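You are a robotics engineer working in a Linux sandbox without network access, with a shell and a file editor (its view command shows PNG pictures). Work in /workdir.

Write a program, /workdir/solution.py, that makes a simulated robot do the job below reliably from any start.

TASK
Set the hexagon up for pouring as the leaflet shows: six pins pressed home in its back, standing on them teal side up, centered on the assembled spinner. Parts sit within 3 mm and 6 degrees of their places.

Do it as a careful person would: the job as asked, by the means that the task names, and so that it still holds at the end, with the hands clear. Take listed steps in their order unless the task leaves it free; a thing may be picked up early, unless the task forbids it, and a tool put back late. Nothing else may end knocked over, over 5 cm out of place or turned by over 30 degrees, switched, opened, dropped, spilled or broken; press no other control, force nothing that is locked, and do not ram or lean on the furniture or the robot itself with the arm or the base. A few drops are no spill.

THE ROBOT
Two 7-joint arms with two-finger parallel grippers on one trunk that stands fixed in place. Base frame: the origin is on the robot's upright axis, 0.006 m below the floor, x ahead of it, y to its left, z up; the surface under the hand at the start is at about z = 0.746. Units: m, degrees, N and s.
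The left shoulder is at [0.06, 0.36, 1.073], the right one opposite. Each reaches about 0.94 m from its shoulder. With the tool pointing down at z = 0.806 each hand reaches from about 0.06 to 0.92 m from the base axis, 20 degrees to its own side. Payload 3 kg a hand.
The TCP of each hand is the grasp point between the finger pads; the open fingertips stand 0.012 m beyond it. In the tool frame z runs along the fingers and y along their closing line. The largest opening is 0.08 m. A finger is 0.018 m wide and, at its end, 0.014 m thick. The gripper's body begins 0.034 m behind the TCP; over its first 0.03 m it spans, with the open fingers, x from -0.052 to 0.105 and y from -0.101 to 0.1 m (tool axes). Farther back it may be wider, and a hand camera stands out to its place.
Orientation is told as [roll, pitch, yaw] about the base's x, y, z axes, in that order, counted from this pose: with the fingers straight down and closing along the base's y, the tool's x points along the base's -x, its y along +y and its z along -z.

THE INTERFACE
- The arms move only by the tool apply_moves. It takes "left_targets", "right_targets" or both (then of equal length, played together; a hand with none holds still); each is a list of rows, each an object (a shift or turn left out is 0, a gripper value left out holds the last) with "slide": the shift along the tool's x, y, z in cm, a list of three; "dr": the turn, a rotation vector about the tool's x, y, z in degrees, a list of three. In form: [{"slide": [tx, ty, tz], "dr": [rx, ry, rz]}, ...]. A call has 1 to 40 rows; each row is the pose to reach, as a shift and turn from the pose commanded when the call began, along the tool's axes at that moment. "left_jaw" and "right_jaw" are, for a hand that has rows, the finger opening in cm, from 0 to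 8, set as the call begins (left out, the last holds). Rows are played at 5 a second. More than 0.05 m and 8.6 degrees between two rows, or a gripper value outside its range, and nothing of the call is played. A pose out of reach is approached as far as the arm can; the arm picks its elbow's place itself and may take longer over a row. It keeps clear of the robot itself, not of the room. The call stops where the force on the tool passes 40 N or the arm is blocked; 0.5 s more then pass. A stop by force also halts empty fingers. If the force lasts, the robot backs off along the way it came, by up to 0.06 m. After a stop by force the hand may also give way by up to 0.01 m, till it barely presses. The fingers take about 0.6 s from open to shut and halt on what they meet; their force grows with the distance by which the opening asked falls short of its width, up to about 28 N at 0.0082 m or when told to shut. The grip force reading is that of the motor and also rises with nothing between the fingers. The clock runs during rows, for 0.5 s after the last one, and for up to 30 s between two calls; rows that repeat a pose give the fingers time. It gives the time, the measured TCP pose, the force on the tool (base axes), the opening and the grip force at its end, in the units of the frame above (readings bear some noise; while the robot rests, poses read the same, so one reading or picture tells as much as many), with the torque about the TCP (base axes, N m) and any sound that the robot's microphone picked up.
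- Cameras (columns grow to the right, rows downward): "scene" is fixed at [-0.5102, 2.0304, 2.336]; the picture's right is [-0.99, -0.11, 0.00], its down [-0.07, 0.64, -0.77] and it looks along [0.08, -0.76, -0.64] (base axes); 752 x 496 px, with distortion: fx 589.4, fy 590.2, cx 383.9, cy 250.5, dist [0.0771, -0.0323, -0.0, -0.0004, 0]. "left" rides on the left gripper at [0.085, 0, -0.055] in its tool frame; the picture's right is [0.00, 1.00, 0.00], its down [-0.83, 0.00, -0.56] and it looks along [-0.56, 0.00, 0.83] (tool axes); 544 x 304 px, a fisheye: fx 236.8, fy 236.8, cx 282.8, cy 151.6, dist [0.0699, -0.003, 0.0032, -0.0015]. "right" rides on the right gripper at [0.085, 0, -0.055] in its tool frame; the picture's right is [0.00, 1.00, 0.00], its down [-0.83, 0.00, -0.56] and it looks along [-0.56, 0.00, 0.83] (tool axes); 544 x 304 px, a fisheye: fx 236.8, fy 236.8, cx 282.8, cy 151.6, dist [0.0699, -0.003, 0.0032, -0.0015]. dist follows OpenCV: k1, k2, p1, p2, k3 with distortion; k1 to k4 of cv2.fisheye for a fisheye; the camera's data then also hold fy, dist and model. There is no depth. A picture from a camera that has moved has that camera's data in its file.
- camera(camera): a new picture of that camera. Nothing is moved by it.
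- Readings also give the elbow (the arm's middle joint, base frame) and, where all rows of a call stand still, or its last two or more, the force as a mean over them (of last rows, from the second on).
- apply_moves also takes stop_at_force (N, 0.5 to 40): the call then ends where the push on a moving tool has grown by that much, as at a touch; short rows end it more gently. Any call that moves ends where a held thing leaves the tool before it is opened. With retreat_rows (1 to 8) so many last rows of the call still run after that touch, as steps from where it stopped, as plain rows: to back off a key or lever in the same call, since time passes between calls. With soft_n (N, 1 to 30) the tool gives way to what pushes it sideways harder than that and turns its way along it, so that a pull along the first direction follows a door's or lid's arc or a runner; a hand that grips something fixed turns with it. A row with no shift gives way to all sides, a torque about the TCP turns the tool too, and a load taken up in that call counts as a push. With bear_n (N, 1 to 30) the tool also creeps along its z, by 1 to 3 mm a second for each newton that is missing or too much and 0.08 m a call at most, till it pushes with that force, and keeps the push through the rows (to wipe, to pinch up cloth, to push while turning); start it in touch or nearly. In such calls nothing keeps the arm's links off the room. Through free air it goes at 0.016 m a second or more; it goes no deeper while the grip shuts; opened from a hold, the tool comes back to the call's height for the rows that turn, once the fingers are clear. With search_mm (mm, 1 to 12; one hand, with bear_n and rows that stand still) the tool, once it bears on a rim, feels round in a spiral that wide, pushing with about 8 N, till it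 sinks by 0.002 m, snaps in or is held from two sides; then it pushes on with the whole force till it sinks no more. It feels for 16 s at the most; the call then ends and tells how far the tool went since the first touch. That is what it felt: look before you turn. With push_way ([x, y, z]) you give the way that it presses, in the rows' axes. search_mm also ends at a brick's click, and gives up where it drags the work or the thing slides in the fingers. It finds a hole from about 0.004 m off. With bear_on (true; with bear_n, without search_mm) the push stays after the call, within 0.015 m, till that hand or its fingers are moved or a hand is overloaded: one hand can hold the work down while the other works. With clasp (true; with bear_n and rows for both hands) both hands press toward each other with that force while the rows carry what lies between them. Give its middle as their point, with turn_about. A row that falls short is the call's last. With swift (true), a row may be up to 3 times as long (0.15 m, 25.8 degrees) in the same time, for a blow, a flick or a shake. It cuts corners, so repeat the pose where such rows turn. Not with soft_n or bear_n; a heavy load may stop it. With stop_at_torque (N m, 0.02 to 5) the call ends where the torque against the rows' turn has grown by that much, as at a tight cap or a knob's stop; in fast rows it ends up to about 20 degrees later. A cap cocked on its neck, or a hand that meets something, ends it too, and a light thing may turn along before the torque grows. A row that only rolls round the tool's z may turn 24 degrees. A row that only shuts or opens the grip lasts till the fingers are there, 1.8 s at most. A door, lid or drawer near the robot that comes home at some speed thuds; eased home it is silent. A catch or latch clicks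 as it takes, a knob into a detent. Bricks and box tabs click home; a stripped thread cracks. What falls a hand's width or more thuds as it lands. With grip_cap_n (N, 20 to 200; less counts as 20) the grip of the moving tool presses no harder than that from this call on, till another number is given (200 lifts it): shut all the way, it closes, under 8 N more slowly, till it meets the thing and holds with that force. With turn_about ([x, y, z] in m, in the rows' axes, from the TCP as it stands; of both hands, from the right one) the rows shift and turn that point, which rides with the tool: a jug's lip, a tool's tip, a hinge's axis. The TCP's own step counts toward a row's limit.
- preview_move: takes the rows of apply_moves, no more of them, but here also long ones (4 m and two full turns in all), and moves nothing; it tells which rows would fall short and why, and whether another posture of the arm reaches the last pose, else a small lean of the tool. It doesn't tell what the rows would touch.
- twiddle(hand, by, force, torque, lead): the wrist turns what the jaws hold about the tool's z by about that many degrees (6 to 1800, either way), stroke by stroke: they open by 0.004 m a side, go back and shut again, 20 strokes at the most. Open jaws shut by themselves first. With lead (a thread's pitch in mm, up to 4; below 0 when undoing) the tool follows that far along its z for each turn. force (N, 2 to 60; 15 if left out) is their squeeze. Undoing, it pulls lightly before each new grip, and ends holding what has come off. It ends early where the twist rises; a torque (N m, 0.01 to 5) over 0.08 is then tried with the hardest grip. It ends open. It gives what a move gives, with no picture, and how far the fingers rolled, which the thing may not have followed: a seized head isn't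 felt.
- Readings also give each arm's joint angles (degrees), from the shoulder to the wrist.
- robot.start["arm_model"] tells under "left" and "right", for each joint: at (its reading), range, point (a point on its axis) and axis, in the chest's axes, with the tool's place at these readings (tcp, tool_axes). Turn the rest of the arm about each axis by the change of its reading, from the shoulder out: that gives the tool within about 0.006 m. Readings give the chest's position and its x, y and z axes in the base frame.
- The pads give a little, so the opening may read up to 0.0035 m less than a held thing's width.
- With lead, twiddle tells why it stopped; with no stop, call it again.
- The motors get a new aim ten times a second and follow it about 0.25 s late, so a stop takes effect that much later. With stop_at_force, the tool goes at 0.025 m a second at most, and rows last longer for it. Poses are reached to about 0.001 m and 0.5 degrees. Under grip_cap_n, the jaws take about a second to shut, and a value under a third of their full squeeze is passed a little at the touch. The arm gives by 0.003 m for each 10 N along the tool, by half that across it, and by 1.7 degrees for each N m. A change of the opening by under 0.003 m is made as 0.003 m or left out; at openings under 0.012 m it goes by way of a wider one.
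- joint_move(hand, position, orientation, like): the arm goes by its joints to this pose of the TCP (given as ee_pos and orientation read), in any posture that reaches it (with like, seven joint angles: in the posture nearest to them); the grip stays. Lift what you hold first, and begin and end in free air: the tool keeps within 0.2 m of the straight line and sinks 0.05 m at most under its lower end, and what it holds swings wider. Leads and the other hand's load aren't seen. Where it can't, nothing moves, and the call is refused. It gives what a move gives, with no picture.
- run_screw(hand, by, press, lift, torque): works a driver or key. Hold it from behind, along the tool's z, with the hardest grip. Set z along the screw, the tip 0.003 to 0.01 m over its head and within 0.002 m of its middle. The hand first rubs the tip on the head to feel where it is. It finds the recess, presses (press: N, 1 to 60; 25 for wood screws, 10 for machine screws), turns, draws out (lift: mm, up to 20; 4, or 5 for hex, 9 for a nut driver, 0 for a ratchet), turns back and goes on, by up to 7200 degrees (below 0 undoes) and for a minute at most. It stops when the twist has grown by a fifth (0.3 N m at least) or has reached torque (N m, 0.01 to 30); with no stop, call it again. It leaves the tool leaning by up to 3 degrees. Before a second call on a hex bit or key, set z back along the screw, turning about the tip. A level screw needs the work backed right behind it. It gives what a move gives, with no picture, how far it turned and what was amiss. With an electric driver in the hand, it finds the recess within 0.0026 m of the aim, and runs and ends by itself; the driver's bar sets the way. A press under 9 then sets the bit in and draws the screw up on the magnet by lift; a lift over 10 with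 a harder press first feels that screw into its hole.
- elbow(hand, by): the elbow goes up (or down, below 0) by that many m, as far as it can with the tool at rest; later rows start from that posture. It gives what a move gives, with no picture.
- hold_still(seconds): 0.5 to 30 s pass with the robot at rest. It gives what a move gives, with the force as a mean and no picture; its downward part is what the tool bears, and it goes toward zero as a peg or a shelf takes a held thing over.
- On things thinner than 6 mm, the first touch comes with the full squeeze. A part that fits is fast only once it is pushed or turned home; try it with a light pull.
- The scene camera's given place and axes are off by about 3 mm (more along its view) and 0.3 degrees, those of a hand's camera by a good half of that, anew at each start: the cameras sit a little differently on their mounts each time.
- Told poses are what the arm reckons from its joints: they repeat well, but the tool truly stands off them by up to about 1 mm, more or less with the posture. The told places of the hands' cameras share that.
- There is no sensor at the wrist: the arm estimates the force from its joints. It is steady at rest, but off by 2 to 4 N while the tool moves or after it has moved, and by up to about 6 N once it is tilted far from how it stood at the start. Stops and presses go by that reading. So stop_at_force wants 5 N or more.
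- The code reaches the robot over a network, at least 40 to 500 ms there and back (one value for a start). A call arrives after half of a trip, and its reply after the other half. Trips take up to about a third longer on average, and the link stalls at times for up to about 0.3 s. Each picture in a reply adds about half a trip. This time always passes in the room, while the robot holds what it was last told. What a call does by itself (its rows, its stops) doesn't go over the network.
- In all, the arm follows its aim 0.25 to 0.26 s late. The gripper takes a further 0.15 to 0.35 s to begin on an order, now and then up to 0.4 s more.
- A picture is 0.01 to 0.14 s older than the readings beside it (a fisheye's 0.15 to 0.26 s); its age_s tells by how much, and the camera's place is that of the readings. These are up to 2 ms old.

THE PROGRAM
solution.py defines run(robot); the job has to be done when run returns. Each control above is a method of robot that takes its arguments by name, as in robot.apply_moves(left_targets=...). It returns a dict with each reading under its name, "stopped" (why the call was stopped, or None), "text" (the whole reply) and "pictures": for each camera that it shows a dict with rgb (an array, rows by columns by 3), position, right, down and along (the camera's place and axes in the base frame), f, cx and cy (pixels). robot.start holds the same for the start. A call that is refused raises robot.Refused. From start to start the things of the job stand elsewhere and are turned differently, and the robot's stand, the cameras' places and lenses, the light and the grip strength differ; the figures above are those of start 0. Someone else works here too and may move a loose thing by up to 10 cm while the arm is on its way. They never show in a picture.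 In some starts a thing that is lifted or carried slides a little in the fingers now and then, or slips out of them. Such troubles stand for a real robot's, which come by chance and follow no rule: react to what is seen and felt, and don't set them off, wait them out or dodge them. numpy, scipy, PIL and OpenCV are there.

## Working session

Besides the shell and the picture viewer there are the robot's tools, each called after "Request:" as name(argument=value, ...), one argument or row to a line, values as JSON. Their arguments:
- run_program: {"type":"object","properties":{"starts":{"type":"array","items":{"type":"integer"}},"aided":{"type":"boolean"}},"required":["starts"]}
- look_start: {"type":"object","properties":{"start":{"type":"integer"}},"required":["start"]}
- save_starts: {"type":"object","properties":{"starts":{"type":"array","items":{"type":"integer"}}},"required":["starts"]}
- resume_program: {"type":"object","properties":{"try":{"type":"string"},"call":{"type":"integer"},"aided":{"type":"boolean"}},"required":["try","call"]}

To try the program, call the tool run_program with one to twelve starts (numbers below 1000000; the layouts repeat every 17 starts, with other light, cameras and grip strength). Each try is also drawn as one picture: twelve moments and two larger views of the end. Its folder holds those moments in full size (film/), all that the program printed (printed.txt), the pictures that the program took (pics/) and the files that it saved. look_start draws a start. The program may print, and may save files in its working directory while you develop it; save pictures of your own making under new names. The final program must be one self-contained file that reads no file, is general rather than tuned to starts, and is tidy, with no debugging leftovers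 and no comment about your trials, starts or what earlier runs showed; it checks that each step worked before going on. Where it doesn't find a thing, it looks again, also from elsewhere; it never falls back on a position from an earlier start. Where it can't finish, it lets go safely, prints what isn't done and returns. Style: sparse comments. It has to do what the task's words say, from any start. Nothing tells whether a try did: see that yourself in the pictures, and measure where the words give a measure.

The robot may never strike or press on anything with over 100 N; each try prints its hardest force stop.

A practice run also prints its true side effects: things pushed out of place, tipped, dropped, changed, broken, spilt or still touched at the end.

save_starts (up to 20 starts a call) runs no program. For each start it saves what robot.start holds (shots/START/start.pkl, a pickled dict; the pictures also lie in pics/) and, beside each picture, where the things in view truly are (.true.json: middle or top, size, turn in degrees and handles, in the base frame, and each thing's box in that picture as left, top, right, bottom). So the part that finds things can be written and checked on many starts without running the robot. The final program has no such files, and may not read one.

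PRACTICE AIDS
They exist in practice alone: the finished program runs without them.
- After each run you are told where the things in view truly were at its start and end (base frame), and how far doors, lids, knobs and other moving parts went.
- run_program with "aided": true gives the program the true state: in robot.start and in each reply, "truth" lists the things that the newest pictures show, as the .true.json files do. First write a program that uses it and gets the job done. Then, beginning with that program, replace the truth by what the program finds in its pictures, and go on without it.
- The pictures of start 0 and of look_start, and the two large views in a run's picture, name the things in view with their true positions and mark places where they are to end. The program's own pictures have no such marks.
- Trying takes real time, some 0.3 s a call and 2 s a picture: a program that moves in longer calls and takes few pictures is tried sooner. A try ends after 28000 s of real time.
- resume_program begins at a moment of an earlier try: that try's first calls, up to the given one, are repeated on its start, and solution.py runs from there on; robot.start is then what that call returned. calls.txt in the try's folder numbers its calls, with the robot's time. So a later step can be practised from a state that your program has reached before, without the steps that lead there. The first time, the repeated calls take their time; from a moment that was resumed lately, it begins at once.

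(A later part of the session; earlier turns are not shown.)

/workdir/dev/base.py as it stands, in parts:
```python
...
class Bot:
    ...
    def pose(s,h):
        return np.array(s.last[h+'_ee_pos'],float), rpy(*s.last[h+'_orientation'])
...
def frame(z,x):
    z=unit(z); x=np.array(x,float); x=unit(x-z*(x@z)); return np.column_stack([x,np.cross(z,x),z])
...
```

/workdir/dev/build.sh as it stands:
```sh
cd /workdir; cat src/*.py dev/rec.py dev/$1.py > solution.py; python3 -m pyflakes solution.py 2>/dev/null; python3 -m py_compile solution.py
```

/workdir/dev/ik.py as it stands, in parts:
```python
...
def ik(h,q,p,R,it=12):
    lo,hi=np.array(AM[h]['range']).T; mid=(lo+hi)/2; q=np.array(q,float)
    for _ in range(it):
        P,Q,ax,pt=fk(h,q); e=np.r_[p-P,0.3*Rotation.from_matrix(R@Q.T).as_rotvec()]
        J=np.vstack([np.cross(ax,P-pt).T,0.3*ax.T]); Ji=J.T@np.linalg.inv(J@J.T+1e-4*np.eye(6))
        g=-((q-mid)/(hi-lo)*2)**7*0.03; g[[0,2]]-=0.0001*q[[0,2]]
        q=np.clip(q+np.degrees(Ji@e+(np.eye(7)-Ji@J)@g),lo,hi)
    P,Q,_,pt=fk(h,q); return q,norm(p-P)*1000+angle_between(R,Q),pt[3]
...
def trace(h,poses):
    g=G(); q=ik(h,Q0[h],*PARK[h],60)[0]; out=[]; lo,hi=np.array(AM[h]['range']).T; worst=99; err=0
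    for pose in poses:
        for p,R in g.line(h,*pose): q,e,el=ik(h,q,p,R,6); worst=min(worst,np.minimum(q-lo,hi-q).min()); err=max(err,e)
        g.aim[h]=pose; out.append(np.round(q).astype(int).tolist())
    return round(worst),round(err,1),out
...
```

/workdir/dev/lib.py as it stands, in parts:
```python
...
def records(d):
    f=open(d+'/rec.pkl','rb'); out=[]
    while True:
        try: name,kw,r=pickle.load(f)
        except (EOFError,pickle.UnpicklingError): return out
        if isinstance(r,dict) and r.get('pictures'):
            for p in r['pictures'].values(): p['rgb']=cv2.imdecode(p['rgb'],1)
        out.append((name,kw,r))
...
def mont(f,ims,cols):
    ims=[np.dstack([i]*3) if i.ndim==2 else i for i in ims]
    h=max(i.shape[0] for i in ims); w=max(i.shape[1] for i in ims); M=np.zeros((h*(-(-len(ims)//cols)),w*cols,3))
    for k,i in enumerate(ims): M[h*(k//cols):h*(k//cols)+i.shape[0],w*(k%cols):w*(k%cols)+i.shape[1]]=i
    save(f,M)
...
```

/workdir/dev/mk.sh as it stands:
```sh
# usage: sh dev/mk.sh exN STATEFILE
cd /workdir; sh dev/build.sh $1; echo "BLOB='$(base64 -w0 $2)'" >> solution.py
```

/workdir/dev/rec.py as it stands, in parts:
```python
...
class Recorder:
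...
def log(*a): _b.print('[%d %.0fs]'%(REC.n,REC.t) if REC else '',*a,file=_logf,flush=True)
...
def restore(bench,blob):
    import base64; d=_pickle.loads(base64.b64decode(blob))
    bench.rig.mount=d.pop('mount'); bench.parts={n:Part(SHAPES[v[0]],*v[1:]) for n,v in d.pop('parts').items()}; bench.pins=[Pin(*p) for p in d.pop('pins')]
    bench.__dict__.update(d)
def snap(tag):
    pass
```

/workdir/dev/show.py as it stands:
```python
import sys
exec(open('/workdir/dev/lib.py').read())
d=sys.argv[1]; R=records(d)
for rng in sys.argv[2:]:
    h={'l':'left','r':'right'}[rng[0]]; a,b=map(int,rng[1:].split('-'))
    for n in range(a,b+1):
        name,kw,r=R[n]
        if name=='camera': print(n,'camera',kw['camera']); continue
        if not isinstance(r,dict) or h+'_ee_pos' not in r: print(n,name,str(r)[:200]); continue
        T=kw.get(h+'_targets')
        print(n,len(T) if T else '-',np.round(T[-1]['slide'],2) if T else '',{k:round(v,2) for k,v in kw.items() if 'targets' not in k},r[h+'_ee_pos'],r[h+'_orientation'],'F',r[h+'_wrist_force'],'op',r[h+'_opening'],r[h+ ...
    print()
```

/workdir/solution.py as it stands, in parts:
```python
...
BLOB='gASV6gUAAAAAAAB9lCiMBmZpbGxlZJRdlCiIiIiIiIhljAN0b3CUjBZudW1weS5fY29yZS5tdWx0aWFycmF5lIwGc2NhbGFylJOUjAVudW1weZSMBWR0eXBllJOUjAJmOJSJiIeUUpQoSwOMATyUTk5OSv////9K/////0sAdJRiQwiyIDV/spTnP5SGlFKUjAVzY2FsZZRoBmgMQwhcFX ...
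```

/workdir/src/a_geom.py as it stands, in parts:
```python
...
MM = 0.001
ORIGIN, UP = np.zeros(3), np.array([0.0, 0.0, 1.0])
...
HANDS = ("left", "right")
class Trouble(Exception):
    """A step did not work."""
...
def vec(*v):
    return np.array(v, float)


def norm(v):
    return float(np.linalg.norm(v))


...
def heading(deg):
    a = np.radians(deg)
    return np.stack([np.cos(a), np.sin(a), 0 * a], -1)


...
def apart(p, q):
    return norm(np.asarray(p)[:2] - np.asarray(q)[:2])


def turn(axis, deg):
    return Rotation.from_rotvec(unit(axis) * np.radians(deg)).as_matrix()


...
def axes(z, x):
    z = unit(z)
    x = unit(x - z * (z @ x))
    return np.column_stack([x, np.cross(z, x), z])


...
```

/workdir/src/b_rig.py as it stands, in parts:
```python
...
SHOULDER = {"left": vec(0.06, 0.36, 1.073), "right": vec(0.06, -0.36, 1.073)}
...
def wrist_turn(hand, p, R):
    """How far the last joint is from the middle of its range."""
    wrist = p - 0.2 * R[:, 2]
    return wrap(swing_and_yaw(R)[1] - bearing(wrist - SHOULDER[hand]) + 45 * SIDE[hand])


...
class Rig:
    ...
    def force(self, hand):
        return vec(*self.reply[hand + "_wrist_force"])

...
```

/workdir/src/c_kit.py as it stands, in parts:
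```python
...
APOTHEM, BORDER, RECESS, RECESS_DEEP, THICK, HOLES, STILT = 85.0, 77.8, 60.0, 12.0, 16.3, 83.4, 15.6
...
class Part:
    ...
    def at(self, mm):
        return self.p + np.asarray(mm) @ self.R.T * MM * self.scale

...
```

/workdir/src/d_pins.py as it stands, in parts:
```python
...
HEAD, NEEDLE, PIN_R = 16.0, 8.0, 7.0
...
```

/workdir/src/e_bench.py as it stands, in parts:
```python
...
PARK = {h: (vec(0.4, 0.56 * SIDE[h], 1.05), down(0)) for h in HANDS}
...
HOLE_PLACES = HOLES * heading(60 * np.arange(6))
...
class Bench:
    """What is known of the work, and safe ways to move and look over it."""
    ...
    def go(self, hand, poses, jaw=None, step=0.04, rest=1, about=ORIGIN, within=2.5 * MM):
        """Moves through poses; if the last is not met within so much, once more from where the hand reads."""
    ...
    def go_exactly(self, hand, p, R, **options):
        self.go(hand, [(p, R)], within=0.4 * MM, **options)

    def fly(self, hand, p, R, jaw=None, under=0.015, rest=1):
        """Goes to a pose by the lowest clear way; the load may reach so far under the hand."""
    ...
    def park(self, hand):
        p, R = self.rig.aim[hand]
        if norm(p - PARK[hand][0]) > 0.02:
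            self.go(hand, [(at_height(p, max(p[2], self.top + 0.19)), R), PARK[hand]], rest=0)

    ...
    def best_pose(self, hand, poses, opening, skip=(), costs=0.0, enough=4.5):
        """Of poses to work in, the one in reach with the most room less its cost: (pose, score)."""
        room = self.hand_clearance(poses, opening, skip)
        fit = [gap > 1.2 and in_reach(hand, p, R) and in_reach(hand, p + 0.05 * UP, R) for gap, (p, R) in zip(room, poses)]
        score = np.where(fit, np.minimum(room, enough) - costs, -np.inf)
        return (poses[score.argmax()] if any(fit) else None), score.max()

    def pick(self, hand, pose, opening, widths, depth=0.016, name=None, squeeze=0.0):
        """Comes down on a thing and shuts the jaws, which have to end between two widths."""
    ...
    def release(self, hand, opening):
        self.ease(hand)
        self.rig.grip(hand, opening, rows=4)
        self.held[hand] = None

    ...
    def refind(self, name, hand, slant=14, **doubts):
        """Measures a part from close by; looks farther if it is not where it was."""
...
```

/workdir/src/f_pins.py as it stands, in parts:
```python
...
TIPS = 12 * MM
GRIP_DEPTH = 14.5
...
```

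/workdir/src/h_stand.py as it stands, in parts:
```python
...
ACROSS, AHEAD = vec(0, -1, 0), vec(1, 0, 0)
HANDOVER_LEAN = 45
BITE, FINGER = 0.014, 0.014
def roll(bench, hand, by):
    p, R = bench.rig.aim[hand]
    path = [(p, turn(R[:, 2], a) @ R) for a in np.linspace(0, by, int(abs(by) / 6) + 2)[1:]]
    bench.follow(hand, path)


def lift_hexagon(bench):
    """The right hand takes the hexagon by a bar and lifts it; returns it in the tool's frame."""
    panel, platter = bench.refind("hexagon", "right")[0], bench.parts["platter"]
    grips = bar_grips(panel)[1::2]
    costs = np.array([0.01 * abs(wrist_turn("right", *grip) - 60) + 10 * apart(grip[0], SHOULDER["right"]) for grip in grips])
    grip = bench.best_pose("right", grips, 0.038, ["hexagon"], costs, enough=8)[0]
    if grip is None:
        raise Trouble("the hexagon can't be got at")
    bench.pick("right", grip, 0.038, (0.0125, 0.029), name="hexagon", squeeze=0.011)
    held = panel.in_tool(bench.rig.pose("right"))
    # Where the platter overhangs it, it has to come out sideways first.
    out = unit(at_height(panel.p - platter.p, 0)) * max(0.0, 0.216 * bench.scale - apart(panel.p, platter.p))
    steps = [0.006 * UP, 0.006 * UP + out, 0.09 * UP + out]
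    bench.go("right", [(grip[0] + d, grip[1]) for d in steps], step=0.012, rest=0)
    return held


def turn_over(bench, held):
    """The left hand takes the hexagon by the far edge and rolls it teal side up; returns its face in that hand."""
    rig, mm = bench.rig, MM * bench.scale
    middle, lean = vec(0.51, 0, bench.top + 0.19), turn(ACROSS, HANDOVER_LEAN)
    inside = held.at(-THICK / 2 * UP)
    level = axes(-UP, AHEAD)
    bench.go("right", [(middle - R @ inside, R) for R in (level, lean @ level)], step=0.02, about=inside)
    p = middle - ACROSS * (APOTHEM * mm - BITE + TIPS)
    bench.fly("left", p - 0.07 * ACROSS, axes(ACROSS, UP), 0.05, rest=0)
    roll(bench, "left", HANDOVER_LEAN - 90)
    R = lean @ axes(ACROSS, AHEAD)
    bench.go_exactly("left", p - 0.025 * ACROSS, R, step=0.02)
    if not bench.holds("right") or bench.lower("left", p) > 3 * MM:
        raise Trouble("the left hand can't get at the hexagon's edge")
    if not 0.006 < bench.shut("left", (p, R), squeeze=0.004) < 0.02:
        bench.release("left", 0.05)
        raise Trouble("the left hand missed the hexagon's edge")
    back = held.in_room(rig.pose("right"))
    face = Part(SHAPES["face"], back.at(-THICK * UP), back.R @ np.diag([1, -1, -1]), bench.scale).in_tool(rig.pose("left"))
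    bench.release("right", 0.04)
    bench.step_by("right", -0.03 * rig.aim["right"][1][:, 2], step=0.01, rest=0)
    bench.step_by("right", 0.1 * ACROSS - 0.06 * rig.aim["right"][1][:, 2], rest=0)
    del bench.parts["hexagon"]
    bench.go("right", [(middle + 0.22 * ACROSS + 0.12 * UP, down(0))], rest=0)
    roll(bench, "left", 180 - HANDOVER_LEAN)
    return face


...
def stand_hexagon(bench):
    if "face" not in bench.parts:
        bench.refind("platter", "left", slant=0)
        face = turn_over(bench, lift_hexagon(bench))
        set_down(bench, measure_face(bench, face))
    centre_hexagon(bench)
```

Request:
resume_program(
  try="020_start18",
  call=486,
  aided=true,
)

```text
start 18: the program ran to its end; ended at 1003 s after 24 calls; force stops 0; side effects: spin canvas is still touched; spin pin1 is still touched; picture: runs/022_start18/film.png
truly, at the start (base frame, m): spinner foot middle [0.532, 0.108, 0.757], turned 16.0 degrees; small turntable disc middle [0.473, 0.274, 0.758], turned -83.0 degrees; round drip platter middle [0.591, 0.434, 0.758], turned -83.0 degrees; small hexagon panel middle [0.735, -0.141, 0.746], turned -8.0 degrees; jumbo pin middle [0.437, -0.032, 0.737], turned 158.0 degrees; jumbo pin middle [0.539, -0.066, 0.744], turned 100.0 degrees; jumbo pin middle [0.473, -0.111, 0.744], turned 143.0 degrees; jumbo pin middle [0.532, -0.136, 0.744], turned 130.0 degrees; jumbo pin middle [0.555, -0.192, 0.744], turned 87.0 degrees; jumbo pin middle [0.504, -0.257, 0.744], turned 26.0 degrees; spinner kit board middle [0.588, 0.142, 0.744], turned -83.0 degrees
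truly, at the end (base frame, m): spinner foot middle [0.533, 0.108, 0.757], turned 16.0 degrees; small turntable disc middle [0.533, 0.108, 0.78], turned -83.0 degrees; round drip platter middle [0.534, 0.108, 0.79], turned -82.0 degrees; small hexagon panel middle [0.698, -0.141, 0.777], turned -7.0 degrees; jumbo pin middle [0.73, -0.215, 0.789], turned 77.0 degrees; jumbo pin middle [0.65, -0.205, 0.79], turned 64.0 degrees; jumbo pin middle [0.618, -0.132, 0.789], turned 50.0 degrees; jumbo pin middle [0.778, -0.15, 0.788], turned 22.0 degrees; jumbo pin middle [0.666, -0.067, 0.788], turned 68.0 degrees; jumbo pin middle [0.746, -0.076, 0.788], turned -18.0 degrees; spinner kit board middle [0.589, 0.142, 0.744], turned -83.0 degrees; rumpled yellow t-shirt middle [0.698, 0.709, 0.766], its own corners (two of the hem, then the upper outer ends) [[0.69, 0.788, 0.732], [0.709, 0.717, 0.732], [0.612, 0.651, 0.731], [0.775, 0.773, 0.731]], the middle of its top edge [0.696, 0.626, 0.735], 19% lying open
```

```bash
cd /workdir && cat runs/022_start18/log.txt; python3 - <<'E'
exec(open('/workdir/dev/lib.py').read())
R=records('/workdir/runs/022_start18')
for n in (9,17): print(R[n][0],[l for l in R[n][2]['text'].split('\n') if 'right' in l and ('force' in l or 'torque' in l)])
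E
```

```text
[4 969s] refind hexagon [ 0.2  0.2 -0.1] 0.1 0.96
[9 981s] gripped right 0.0119
[10 981s] gripped [ 0.6495 -0.2048  0.7655] 0.0119 [-0.3  0.3 -0.8] [([0.699, -0.142, 0.745], -7.0, 0)] 81/0 81/1 82/0 82/0 81/0 81/0
[12 983s] up [ 0.6493 -0.2046  0.7683] 0.0119 [-0.1  0.3 -1.9] [([0.699, -0.142, 0.747], -7.0, 1)] 81/1 82/1 82/1 81/1 81/1 81/1
[14 985s] up [ 0.6494 -0.2042  0.7791] 0.0119 [-0.4 -0.2 -2.7] [([0.699, -0.142, 0.758], -7.0, 1)] 81/1 81/1 82/1 81/1 82/1 82/1
[16 988s] up [ 0.6491 -0.2045  0.7984] 0.0119 [-1.1 -0.4 -2.1] [([0.699, -0.142, 0.778], -7.0, 1)] 81/1 81/1 81/1 81/1 82/1 81/1
[18 994s] waited [ 0.6491 -0.2045  0.7984] 0.0119 [-1.1 -0.4 -2.1] [([0.699, -0.142, 0.777], -7.0, 1)] 81/1 82/1 82/1 81/1 82/1 81/1
[20 996s] shaken [ 0.6492 -0.2044  0.7982] 0.0119 [ 0.9 -0.5 -2.2] [([0.699, -0.142, 0.777], -7.0, 1)] 81/1 81/1 82/1 81/1 82/1 82/1
[22 999s] shaken [ 0.6501 -0.2044  0.7995] 0.0119 [-0.7  0.  -1. ] [([0.699, -0.141, 0.778], -7.0, 1)] 82/1 82/1 82/1 81/1 81/1 81/1
[24 1002s] shaken hard [ 0.6494 -0.2046  0.7988] 0.0119 [-0.8  1.  -0.9] [([0.698, -0.141, 0.778], -7.0, 1)] 82/1 81/1 81/1 81/1 81/1 81/1
apply_moves ['right_wrist_force: [-0.3, 0.3, -0.8]', 'right_mean force: [-0.45, 0.35, -0.71]', 'right_ft_torque: [-0.05, 0.13, -0.25]', 'right_gripper_force: 31.6']
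hold_still ['right_wrist_force: [-1.1, -0.5, -2.0]', 'right_mean force: [-1.06, -0.36, -2.07]', 'right_ft_torque: [-0.1, 0.16, -0.22]', 'right_gripper_force: 32.3']
```

```bash
cd /workdir && cat > dev/w3.py <<'E'
__name__='x'
exec(open('/workdir/dev/ik.py').read())
c=vec(0.51,0,0.935)
for beta in (30,45,60):
  lean=turn(ACROSS,beta)
  for a in (30,-30):
    for s in (1,-1):
      level=turn(UP,a)@axes(-UP,s*AHEAD); inside=vec(0,-0.083*s,0.022)
      print(beta,a,s,trace('right',[(c-R@inside,R) for R in (level,lean@level)]))
E
python3 dev/w3.py
```

```text
30 30 1 (22, 0.0, [[20, 12, 11, 121, -3, 47, -177], [24, 3, 7, 138, -49, 20, -136]])
30 30 -1 (22, 0.0, [[7, 13, 24, 121, -7, 47, 5], [13, 3, 17, 138, -50, 20, 45]])
30 -30 1 (18, 0.0, [[23, 1, 13, 136, 0, 43, -115], [19, 0, 14, 146, -64, 18, -57]])
30 -30 -1 (0, 4.0, [[-3, 1, 38, 136, -1, 43, 66], [-2, 0, 36, 146, -64, 18, 119]])
45 30 1 (22, 0.0, [[20, 12, 11, 121, -3, 47, -177], [25, 1, 6, 139, -90, 22, -97]])
45 30 -1 (22, 0.0, [[7, 13, 24, 121, -7, 47, 5], [16, 1, 16, 139, -90, 22, 83]])
45 -30 1 (18, 0.0, [[23, 1, 13, 136, 0, 43, -115], [22, 2, 15, 145, -102, 26, -19]])
45 -30 -1 (0, 41.7, [[-3, 1, 38, 136, -1, 43, 66], [-1, 3, 37, 145, -102, 27, 119]])
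60 30 1 (22, 0.0, [[20, 12, 11, 121, -3, 47, -177], [28, -1, 9, 142, -114, 34, -71]])
60 30 -1 (10, 0.0, [[7, 13, 24, 121, -7, 47, 5], [19, -1, 18, 142, -113, 34, 109]])
60 -30 1 (18, 0.0, [[23, 1, 13, 136, 0, 43, -115], [25, 5, 17, 147, -119, 43, 1]])
60 -30 -1 (0, 57.7, [[-3, 1, 38, 136, -1, 43, 66], [-36, 20, 78, 149, -123, 58, 119]])
```

```bash
cd /workdir && python3 - <<'E'
s=open('src/h_stand.py').read()
a=s.index('def lift_hexagon'); b=s.index('    held = panel.in_tool')
s=s[:a]+'''def pin_grips(panel):
    """Poses that take the hexagon by a seated pin. A pinch on its soft frame would squeeze the pins out."""
    return [(panel.at(hole + (HEAD - GRIP_DEPTH) * UP) + TIPS * panel.R[:, 2], panel.R @ axes(-UP, np.cross(UP, hole)))
            for hole in HOLE_PLACES]


def lift_hexagon(bench):
    """The right hand lifts the hexagon; returns it in the tool's frame."""
    panel, platter = bench.refind("hexagon", "right")[0], bench.parts["platter"]
    grips = pin_grips(panel)
    costs = np.array([0.01 * abs(wrist_turn("right", *grip) - 60) + 10 * apart(grip[0], SHOULDER["right"]) for grip in grips])
    grip = bench.best_pose("right", grips, 0.024, ["hexagon"], costs, enough=8)[0]
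    if grip is None:
        raise Trouble("the hexagon can't be got at")
    bench.pick("right", grip, 0.024, (0.008, 0.016), depth=0.02, name="hexagon")
'''+s[b:]
s=s.replace('level = axes(-UP, AHEAD)','level = axes(-UP, heading(-30))')
s=s.replace('bench.release("right", 0.04)','snap("both")\n    bench.release("right", 0.024)\n    snap("left only")')
s=s.replace('    roll(bench, "left", 180 - HANDOVER_LEAN)\n','    roll(bench, "left", 180 - HANDOVER_LEAN)\n    snap("rolled")\n')
open('src/h_stand.py','w').write(s)
s=open('dev/rec.py').read()
s=s[:s.index('def snap')]+'''SNAP=False
def snap(tag):
    if not SNAP: return
    REC.camera(camera='left'); T=list(REC.truth); REC.camera(camera='scene'); T=max(T,REC.truth,key=lambda T:sum(t['name'].endswith(('pin','panel')) for t in T))
    P=[t for t in T if t['name'].endswith('panel')]; Q=[t for t in T if t['name'].endswith('platter')]
    log('SNAP',tag,[(t['centre'],t['yaw'],t['tilt']) for t in P+Q],
        ' '.join('%.0f/%s'%(1000*norm(np.array(t['centre'])-P[0]['centre']),t['tilt']) for t in T if t['name'].endswith('pin')) if P else '')
'''
open('dev/rec.py','w').write(s)
E
cat > dev/ex16.py <<'E'

def run(robot):
    global REC,SNAP
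    REC=Recorder(robot); bench=Bench(REC); restore(bench,BLOB); rig=bench.rig; SNAP=True
    try:
        stand_hexagon(bench)
        for h in HANDS: bench.park(h)
    except Exception: log(_tb.format_exc())
E
sh dev/mk.sh ex16 runs/020_start18/state_mount_platter.pkl
```

```text
(no output)
```

Request:
resume_program(
  try="020_start18",
  call=486,
  aided=true,
)

```text
start 18: the program ran to its end; ended at 1173 s after 107 calls; force stops 0; side effects: none; picture: runs/023_start18/film.png
truly, at the start (base frame, m): spinner foot middle [0.532, 0.108, 0.757], turned 16.0 degrees; small turntable disc middle [0.473, 0.274, 0.758], turned -83.0 degrees; round drip platter middle [0.591, 0.434, 0.758], turned -83.0 degrees; small hexagon panel middle [0.735, -0.141, 0.746], turned -8.0 degrees; jumbo pin middle [0.437, -0.032, 0.737], turned 158.0 degrees; jumbo pin middle [0.539, -0.066, 0.744], turned 100.0 degrees; jumbo pin middle [0.473, -0.111, 0.744], turned 143.0 degrees; jumbo pin middle [0.532, -0.136, 0.744], turned 130.0 degrees; jumbo pin middle [0.555, -0.192, 0.744], turned 87.0 degrees; jumbo pin middle [0.504, -0.257, 0.744], turned 26.0 degrees; spinner kit board middle [0.588, 0.142, 0.744], turned -83.0 degrees
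truly, at the end (base frame, m): spinner foot middle [0.533, 0.108, 0.757], turned 16.0 degrees; round drip platter middle [0.534, 0.108, 0.79], turned -82.0 degrees; small hexagon panel middle [0.536, 0.102, 0.811], turned -169.0 degrees; jumbo pin middle [0.51, 0.027, 0.8], turned 107.0 degrees; spinner kit board middle [0.589, 0.142, 0.744], turned -83.0 degrees; spinner leaflet middle [0.965, 0.218, 0.863], turned -87.0 degrees
```

```bash
cd /workdir && cat runs/023_start18/log.txt | cut -c1-220
```

```text
[4 969s] refind platter [-0.1  0.3 -0. ] 0.1 1.0
[9 982s] refind hexagon [ 0.3 -0.  -0.2] 0.1 0.96
[11 987s] last look hexagon [0.3 0.5 0.7] 0.97
[14 993s] gripped right 0.0119
[22 1018s] gripped left 0.0113
[24 1018s] SNAP both [([0.508, 0.001, 0.926], 3.0, 45), ([0.534, 0.108, 0.79], -82.0, 0)] 81/45 81/45 81/45 80/45 81/45
[28 1022s] SNAP left only [([0.508, 0.001, 0.926], 2.0, 45), ([0.534, 0.108, 0.79], -82.0, 0)] 81/45 81/45 81/45 82/45 81/45
[34 1038s] SNAP rolled [([0.512, 0.001, 0.927], 178.0, 180), ([0.534, 0.108, 0.79], -82.0, 0)] 82/180 81/180 82/180 81/180 81/180
[39 1048s] face in hand [ 0.2  2.1 -4.5] [ 0.008 -0.014  1.   ] -1.8 0.94
[39 1048s]    TRUTH panel [0.512, 0.001, 0.927] 178.0 180 [0.918, 0.935]
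[39 1048s] [0.5103 0.002  0.9237]
[39 1048s] bite 15.8 drop 7.4
[45 1056s] SNAP tilted [([0.537, 0.098, 0.833], -170.0, 165), ([0.534, 0.108, 0.79], -82.0, 0)] 81/165 82/165 81/165 81/165 81/165
[49 1060s] SNAP 28 [([0.537, 0.099, 0.828], -170.0, 166), ([0.534, 0.108, 0.79], -82.0, 0)] 81/166 81/166 81/166
[52 1063s] SNAP 50 [([0.537, 0.101, 0.823], -170.0, 170), ([0.534, 0.108, 0.79], -82.0, 0)] 82/170 81/170 81/170
[55 1069s] SNAP tipped [([0.537, 0.102, 0.812], -169.0, 179), ([0.534, 0.108, 0.79], -82.0, 0)] 82/179 82/179
[58 1072s] SNAP clear [([0.536, 0.102, 0.811], -169.0, 180), ([0.534, 0.108, 0.79], -82.0, 0)] 81/180 82/180
[62 1077s] SNAP away [([0.536, 0.102, 0.811], -169.0, 180), ([0.534, 0.108, 0.79], -82.0, 0)] 
[66 1085s] refind face [ 0.3  0.5 21. ] 1.2 0.37
[66 1085s] hunt face 0.76 0.89 [0.5364 0.1023 0.8185] 0.0
[70 1096s] refind face [ 3.3 -0.   5. ] 5.7 0.51
[70 1096s] hunt face 0.74 0.94 [0.5362 0.1023 0.8181] 0.0
[78 1109s] hunt face 0.77 0.75 [0.5347 0.1048 0.8196] 0.0
[86 1129s] refind face [ 5.1 -2.8  3.8] 5.9 0.48
[86 1129s] hunt face 0.77 0.93 [0.5362 0.1021 0.8187] 0.0
[93 1142s] hunt face 0.73 0.81 [0.5341 0.1048 0.8204] 0.0
[100 1159s] refind face [ -3.7 -14.8  15.5] 18.1 0.46
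[100 1159s] hunt face 0.77 0.92 [0.5362 0.1024 0.819 ] 0.0
[107 1172s] hunt face 0.75 0.81 [0.5341 0.105  0.8203] 0.0
[107 1172s] Traceback (most recent call last):
  File "solution.py", line 1797, in run
    stand_hexagon(bench)
    ~~~~~~~~~~~~~^^^^^^^
  File "solution.py", line 1740, in stand_hexagon
    centre_hexagon(bench)
    ~~~~~~~~~~~~~~^^^^^^^
  File "solution.py", line 1719, in centre_hexagon
    face, views = bench.refind("face", hand, slant=0, reaches=(10, 7, 5, 3, 2), **LOOSELY)
                  ~~~~~~~~~~~~^^^^^^^^^^^^^^^^^^^^^^^^^^^^^^^^^^^^^^^^^^^^^^^^^^^^^^^^^^^^
  File "solution.py", line 1018, in refind
    raise Trouble(f"the {name} can't be found")
<run_path>.Trouble: the face can't be found
```

View /workdir/runs/023_start18/film.png

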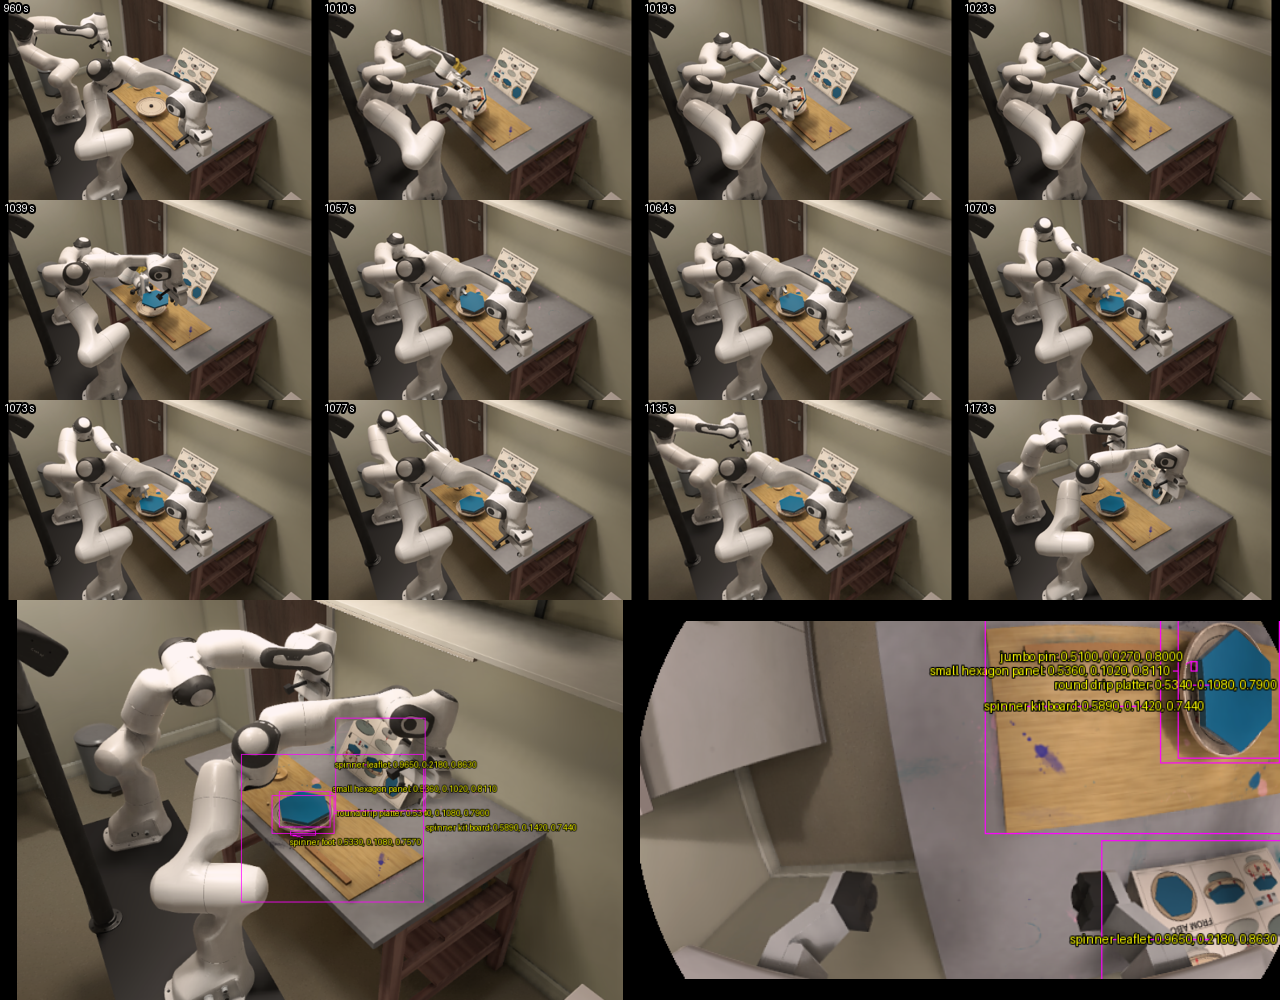

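```bash
cd /workdir && cat > dev/pics.py <<'E'
exec(open('/workdir/dev/lib.py').read())
R=records(sys.argv[1]); ims=[]
for n in map(int,sys.argv[2].split(',')):
    name,kw,r=R[n]; im=r['pictures'][kw['camera']]['rgb'].copy(); cv2.putText(im,str(n),(5,20),0,0.6,(255,255,0),1); ims.append(im)
mont('m.png',ims,int(sys.argv[3]) if len(sys.argv)>3 else 2)
E
python3 dev/pics.py runs/023_start18 23,44,51,54,57,64; python3 dev/show.py runs/023_start18 l17-22 l40-60 | grep -v camera | cut -c1-200
```

```text
17 27 [-11.   -40.94  12.31] {'left_jaw': 5.0} [0.511, 0.1507, 0.926] [86.6, 89.8, 176.9] F [0.3, -1.0, -0.3] op 0.0499 0.1  
18 8 [0. 0. 0.] {} [0.5115, 0.1509, 0.9266] [89.8, 44.8, -179.9] F [0.9, -1.2, -1.2] op 0.0499 0.1  
19 5 [0.  0.  4.5] {} [0.5112, 0.1054, 0.9263] [89.8, 45.0, -179.9] F [-1.7, -0.2, -0.8] op 0.0499 0.1  
20 2 [-0.04  0.13 -0.02] {} [0.5103, 0.1061, 0.9273] [89.8, 45.0, -179.9] F [-1.6, -0.8, 0.5] op 0.0499 0.1  
21 8 [0.  0.  2.5] {'stop_at_force': 8} [0.5099, 0.0811, 0.9271] [89.8, 45.0, -179.9] F [0.6, -0.5, 0.6] op 0.0499 0.0  
22 5 [0. 0. 0.] {'left_jaw': 0.4} [0.5101, 0.0811, 0.927] [90.3, 44.7, -179.9] F [-2.0, -0.1, -0.5] op 0.0113 22.8  

40 7 [-0.97  1.36 -9.23] {} [0.5203, 0.1727, 0.9136] [-75.9, -0.6, 11.5] F [0.1, 0.5, 1.4] op 0.0113 23.0  
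41 7 [0.04 4.65 1.18] {} [0.5202, 0.1729, 0.865] [-75.9, -0.6, 11.5] F [0.3, -2.2, 0.0] op 0.0113 22.7  
42 2 [ 0.05 -0.03 -0.02] {} [0.5191, 0.1734, 0.8655] [-75.6, -0.6, 12.1] F [1.0, -1.2, -0.3] op 0.0113 22.3  
43 5 [0.01 1.16 0.3 ] {'stop_at_force': 8} [0.5198, 0.1731, 0.8536] [-75.7, -0.6, 12.0] F [-1.5, -1.5, 0.0] op 0.0113 22.8  
46 2 [-0.01 -0.02 -0.02] {} [0.5198, 0.1731, 0.8537] [-75.6, -0.6, 12.0] F [-1.4, -1.5, -0.1] op 0.0113 23.0  
47 4 [0. 0. 0.] {'left_jaw': 2.8} [0.5198, 0.1731, 0.8536] [-75.7, -0.6, 12.0] F [-1.7, -1.9, -0.2] op 0.0284 0.6  
50 5 [0. 0. 0.] {'left_jaw': 5.0} [0.5198, 0.1732, 0.8536] [-75.7, -0.6, 12.1] F [-1.7, -1.7, -0.2] op 0.0505 0.3  
53 23 [0.06 2.56 1.12] {} [0.5203, 0.1688, 0.8262] [-45.7, -0.2, 11.8] F [-0.1, -1.2, -1.2] op 0.0505 0.2  
56 5 [ 0.01  0.62 -0.64] {} [0.5184, 0.1776, 0.8266] [-45.7, -0.2, 11.7] F [0.4, -1.6, 0.6] op 0.0505 0.0  
59 8 [ 0.  0. -4.] {} [0.5121, 0.2052, 0.855] [-45.6, -0.2, 11.8] F [0.7, -1.4, -0.1] op 0.0505 0.0  
60 3 [-0.04 -4.3  -4.19] {} [0.5122, 0.2061, 0.9143] [-45.5, -0.2, 11.8] F [0.7, -1.0, -0.3] op 0.0505 0.0  
```

View /workdir/m.png

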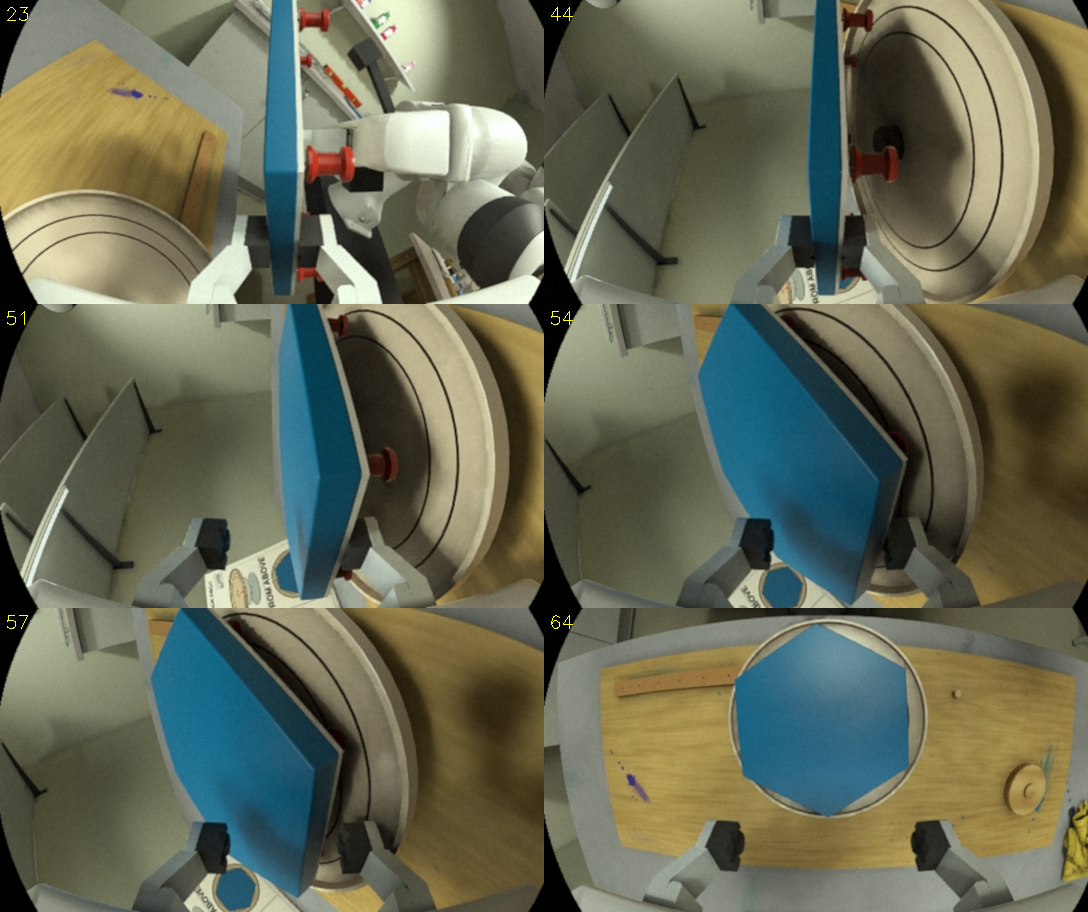

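```bash
cd /workdir && nproc; cat > dev/w4.py <<'E'
exec(open('/workdir/dev/lib.py').read())
R=records(sys.argv[1]); last={}
for n,(name,kw,r) in enumerate(R):
    if isinstance(r,dict) and 'left_ee_pos' in r:
        for h in HANDS:
            at=norm(vec(*r[h+'_ee_pos'])-PARK[h][0])<0.01
            if at and not last.get(h): print(n,h,np.round(r[h+'_joint angles']).astype(int),r[h+'_elbow'])
            last[h]=at
for n in map(int,sys.argv[2:]):
    r=R[n][2]
    if 'left_ee_pos' in r: print(n,[(r[h+'_ee_pos'],np.round(r[h+'_joint angles']).astype(int),r[h+'_elbow']) for h in HANDS])
E
python3 dev/w4.py runs/020_start0 155 157 158 159 160 161 162 163; python3 dev/w4.py runs/020_start18 | tail -22
```

```text
2
9 right [-15 -27 -15 148  -8  58 -24] [-0.0131, -0.3621, 1.391]
18 left [-35 -25   4 148   2  58 -32] [0.0129, 0.3201, 1.394]
27 right [-61 -29  29 148  16  60 -43] [0.05, -0.262, 1.3851]
53 right [-60 -29  28 148  16  59 -44] [0.0501, -0.2629, 1.3849]
92 left [-148   47  124  145  -40   71    2] [-0.0739, 0.5231, 1.3221]
108 right [ -2 -29 -28 147 -15  60 -18] [-0.0282, -0.3961, 1.385]
147 left [-148   47  124  145  -40   71    2] [-0.074, 0.5241, 1.3221]
160 right [  94   41 -129  146   33   67  -58] [0.112, -0.1901, 1.347]
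155 [([0.3987, 0.5603, 1.0494], array([-148,   47,  124,  145,  -40,   71,    2]), [-0.074, 0.5241, 1.3221]), ([0.4801, -0.1747, 0.7854], array([ 90,  42, -57, 138,  68,  38, -91]), [0.1299, -0.115, 1.2779])]
157 [([0.3989, 0.5602, 1.0494], array([-148,   47,  124,  145,  -40,   71,    2]), [-0.074, 0.5241, 1.3221]), ([0.4804, -0.1748, 0.7837], array([ 90,  42, -57, 138,  68,  37, -91]), [0.131, -0.115, 1.2772])]
158 [([0.3989, 0.5602, 1.0494], array([-148,   47,  124,  145,  -40,   71,    2]), [-0.074, 0.5241, 1.3221]), ([0.4804, -0.1748, 0.7837], array([ 90,  42, -57, 138,  68,  37, -91]), [0.131, -0.115, 1.2772])]
159 [([0.399, 0.5601, 1.0494], array([-148,   47,  124,  145,  -40,   71,    2]), [-0.074, 0.5241, 1.3221]), ([0.4801, -0.175, 0.814], array([ 94,  39, -63, 139,  63,  39, -88]), [0.1161, -0.126, 1.2941])]
160 [([0.3989, 0.5603, 1.0493], array([-148,   47,  124,  145,  -40,   71,    2]), [-0.074, 0.5241, 1.3221]), ([0.3997, -0.5602, 1.051], array([  94,   41, -129,  146,   33,   67,  -58]), [0.112, -0.1901, 1.347])]
161 [([0.3918, -0.2598, 0.8149], array([-93, -61, 143,  72,  33,  72, -18]), [0.1281, 0.056, 1.171]), ([0.3999, -0.5604, 1.0506], array([  94,   41, -129,  146,   33,   67,  -58]), [0.112, -0.189, 1.3471])]
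163 [([0.3506, -0.2792, 0.8152], array([-90, -60, 143,  72,  34,  72, -15]), [0.1091, 0.053, 1.172]), ([0.3998, -0.5603, 1.0507], array([  94,   41, -129,  146,   33,   67,  -58]), [0.112, -0.189, 1.3471])]
9 right [ -9 -27 -21 148 -11  59 -22] [-0.0201, -0.3769, 1.389]
18 left [-43 -26  12 148   6  58 -36] [0.022, 0.302, 1.3921]
27 right [-57 -28  25 148  14  59 -42] [0.043, -0.271, 1.387]
47 right [-64 -31  32 148  18  60 -45] [0.0541, -0.25, 1.381]
71 left [-145   51  122  145  -43   74    5] [-0.0768, 0.5429, 1.307]
87 right [ 11 -34 -39 148 -23  62 -11] [-0.0491, -0.435, 1.372]
126 left [-148   47  124  145  -40   71    2] [-0.0731, 0.5241, 1.322]
141 right [  87   49 -124  146   41   72  -64] [0.1389, -0.1579, 1.3169]
181 left [-148   47  124  146  -40   71    2] [-0.075, 0.5229, 1.3219]
194 right [  84   50 -123  145   42   73  -65] [0.1501, -0.1562, 1.312]
233 left [-148   48  124  145  -40   72    3] [-0.0749, 0.526, 1.3201]
248 right [  82   53 -121  145   46   76  -68] [0.1631, -0.144, 1.2958]
287 left [-148   47  124  145  -40   71    2] [-0.0749, 0.524, 1.321]
303 right [  78   59 -119  144   50   80  -71] [0.185, -0.1311, 1.2689]
331 left [-142   54  120  144  -46   76    6] [-0.0768, 0.5589, 1.292]
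419 right [  79   58 -120  144   48   79  -70] [0.1781, -0.1341, 1.2768]
452 left [-139   59  119  144  -49   80   10] [-0.079, 0.578, 1.272]
485 left [-137   62  118  144  -52   82   12] [-0.0811, 0.5901, 1.2571]
```

```bash
cd /workdir && cat > dev/ex17.py <<'E'

def run(robot):
    global REC,SNAP
    REC=Recorder(robot); bench=Bench(REC); restore(bench,BLOB); rig=bench.rig; SNAP=True
    try:
        for h in HANDS:
            try:
                r=REC.joint_move(hand=h,position=PARK[h][0].tolist(),orientation=[0,0,0],like=[-20,-26,-8,148,-4,58,-26])
                log(r['text']); rig.reply=r; rig.aim[h]=rig.pose(h)
            except REC.Refused: pass
        held=lift_hexagon(bench)
        mm=MM*bench.scale
        middle, lean = vec(0.51, 0, bench.top + 0.19), turn(ACROSS, HANDOVER_LEAN)
        inside = held.at(-THICK / 2 * UP)
        level = axes(-UP, heading(-30))
        bench.go("right", [(middle - R @ inside, R) for R in (level, lean @ level)], step=0.02, about=inside)
        p = middle - ACROSS * (APOTHEM * mm - BITE + TIPS)
        bench.fly("left", p - 0.07 * ACROSS, axes(ACROSS, UP), 0.05, rest=0)
        roll(bench, "left", HANDOVER_LEAN - 90)
        R = lean @ axes(ACROSS, AHEAD)
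        bench.go_exactly("left", p - 0.025 * ACROSS, R, step=0.02)
        log([(rig.reply[h+'_joint angles'],rig.reply[h+'_elbow']) for h in HANDS])
        for a,b,d in ((0,0,3),(0,0,-3),(2,0,0),(0,2,0),(-2,0,0),(4,0,0),(0,4,0),(-4,0,0),(0,0,7),(7,0,0),(-7,0,0)):
            bench.go_exactly('left',p+d*MM*R[:,1],turn(R[:,0],a)@turn(R[:,2],b)@R,step=0.01)
            log('try',a,b,d,rig.grip('left',0.004),rig.force('right')); rig.grip('right',0.024); REC.hold_still(seconds=1); rig.grip('right',0); rig.grip('left',0.05)
        snap('end')
    except Exception: log(_tb.format_exc())
E
sh dev/mk.sh ex17 runs/020_start18/state_mount_platter.pkl
```

```text
(no output)
```

Request:
resume_program(
  try="020_start18",
  call=486,
  aided=true,
)

```text
start 18: the program ran to its end; ended at 1166 s after 94 calls; force stops 0; side effects: none; picture: runs/024_start18/film.png
truly, at the start (base frame, m): spinner foot middle [0.532, 0.108, 0.757], turned 16.0 degrees; small turntable disc middle [0.473, 0.274, 0.758], turned -83.0 degrees; round drip platter middle [0.591, 0.434, 0.758], turned -83.0 degrees; small hexagon panel middle [0.735, -0.141, 0.746], turned -8.0 degrees; jumbo pin middle [0.437, -0.032, 0.737], turned 158.0 degrees; jumbo pin middle [0.539, -0.066, 0.744], turned 100.0 degrees; jumbo pin middle [0.473, -0.111, 0.744], turned 143.0 degrees; jumbo pin middle [0.532, -0.136, 0.744], turned 130.0 degrees; jumbo pin middle [0.555, -0.192, 0.744], turned 87.0 degrees; jumbo pin middle [0.504, -0.257, 0.744], turned 26.0 degrees; spinner kit board middle [0.588, 0.142, 0.744], turned -83.0 degrees
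truly, at the end (base frame, m): small turntable disc middle [0.533, 0.108, 0.78], turned -83.0 degrees; round drip platter middle [0.534, 0.108, 0.79], turned -82.0 degrees; small hexagon panel middle [0.421, -0.092, 0.74], turned 137.0 degrees; jumbo pin middle [0.434, -0.013, 0.757], turned -138.0 degrees; jumbo pin middle [0.493, -0.067, 0.772], turned 75.0 degrees; jumbo pin middle [0.477, -0.146, 0.764], turned -164.0 degrees; jumbo pin middle [0.36, -0.038, 0.738], turned 166.0 degrees; jumbo pin middle [0.403, -0.171, 0.745], turned -146.0 degrees; jumbo pin middle [0.345, -0.117, 0.732], turned 126.0 degrees; spinner kit board middle [0.589, 0.142, 0.744], turned -83.0 degrees
```

```bash
cd /workdir && grep -v "force\|torque\|chest\|opening" runs/024_start18/log.txt | cut -c1-260
```

```text
[1 967s] time: 966.9
left_ee_pos: [0.4001, 0.5602, 1.05]
left_orientation: [-0.1, -0.2, 0.1]
left_joint angles: [-20.8, -25.9, -9.3, 148.1, -4.6, 57.5, -26.7]
left_elbow: [-0.0051, 0.3491, 1.3927]
right_ee_pos: [0.3984, -0.5591, 1.0504]
right_orientation: [0.0, 0.3, -0.1]
right_joint angles: [78.8, 57.5, -119.6, 144.1, 48.1, 79.1, -69.7]
right_elbow: [0.1781, -0.1343, 1.2769]
[2 973s] time: 973.4
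left_ee_pos: [0.4, 0.5599, 1.0499]
left_orientation: [-0.1, -0.1, 0.0]
left_joint angles: [-20.8, -25.9, -9.3, 148.0, -4.6, 57.6, -26.7]
left_elbow: [-0.0051, 0.3491, 1.3927]
right_ee_pos: [0.4002, -0.5603, 1.0503]
right_orientation: [0.2, 0.0, 0.3]
right_joint angles: [-20.2, -25.9, -10.0, 147.9, -4.9, 57.8, -26.8]
right_elbow: [-0.006, -0.3511, 1.393]
[7 983s] refind hexagon [ 0. -0. -0.] 0.1 0.97
[9 988s] last look hexagon [0.5 0.7 1. ] 0.99
[13 995s] gripped right 0.0119
[19 1016s] [([1.2, 22.7, 5.4, 135.1, 94.9, 85.6, 66.8], [0.2572, 0.348, 1.333]), ([-19.5, 5.9, 56.3, 144.7, -104.1, 29.4, -19.3], [0.1571, -0.321, 1.3831])]
[21 1020s] try 0 0 3 0.0113 [-1.6  0.  -3.9]
[28 1033s] try 0 0 -3 0.0029 [-0.8  0.4 -3.2]
[29 1035s]    text: heard: thud
[35 1046s] try 2 0 0 0.0041 [-1.   0.6 -3.9]
[42 1060s] try 0 2 0 0.0038 [-1.   0.4 -3.3]
[48 1074s] try -2 0 0 0.0043 [-1.   0.2 -3.4]
[55 1088s] try 4 0 0 0.0046 [-1.7  0.  -3.2]
[62 1102s] try 0 4 0 0.0046 [-0.4  0.1 -3. ]
[69 1116s] try -4 0 0 0.0035 [-0.4  0.3 -3. ]
[75 1128s] try 0 0 7 0.0035 [-0.4  0.6 -2.1]
[81 1142s] try 7 0 0 0.0041 [-0.3  0.  -2.2]
[88 1157s] try -7 0 0 0.0035 [-1.1  0.  -2.6]
[94 1165s] SNAP end [([0.421, -0.092, 0.74], 137.0, 14), ([0.534, 0.108, 0.79], -82.0, 0)] 82/14 83/12 81/14 81/14 81/14 80/14
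```

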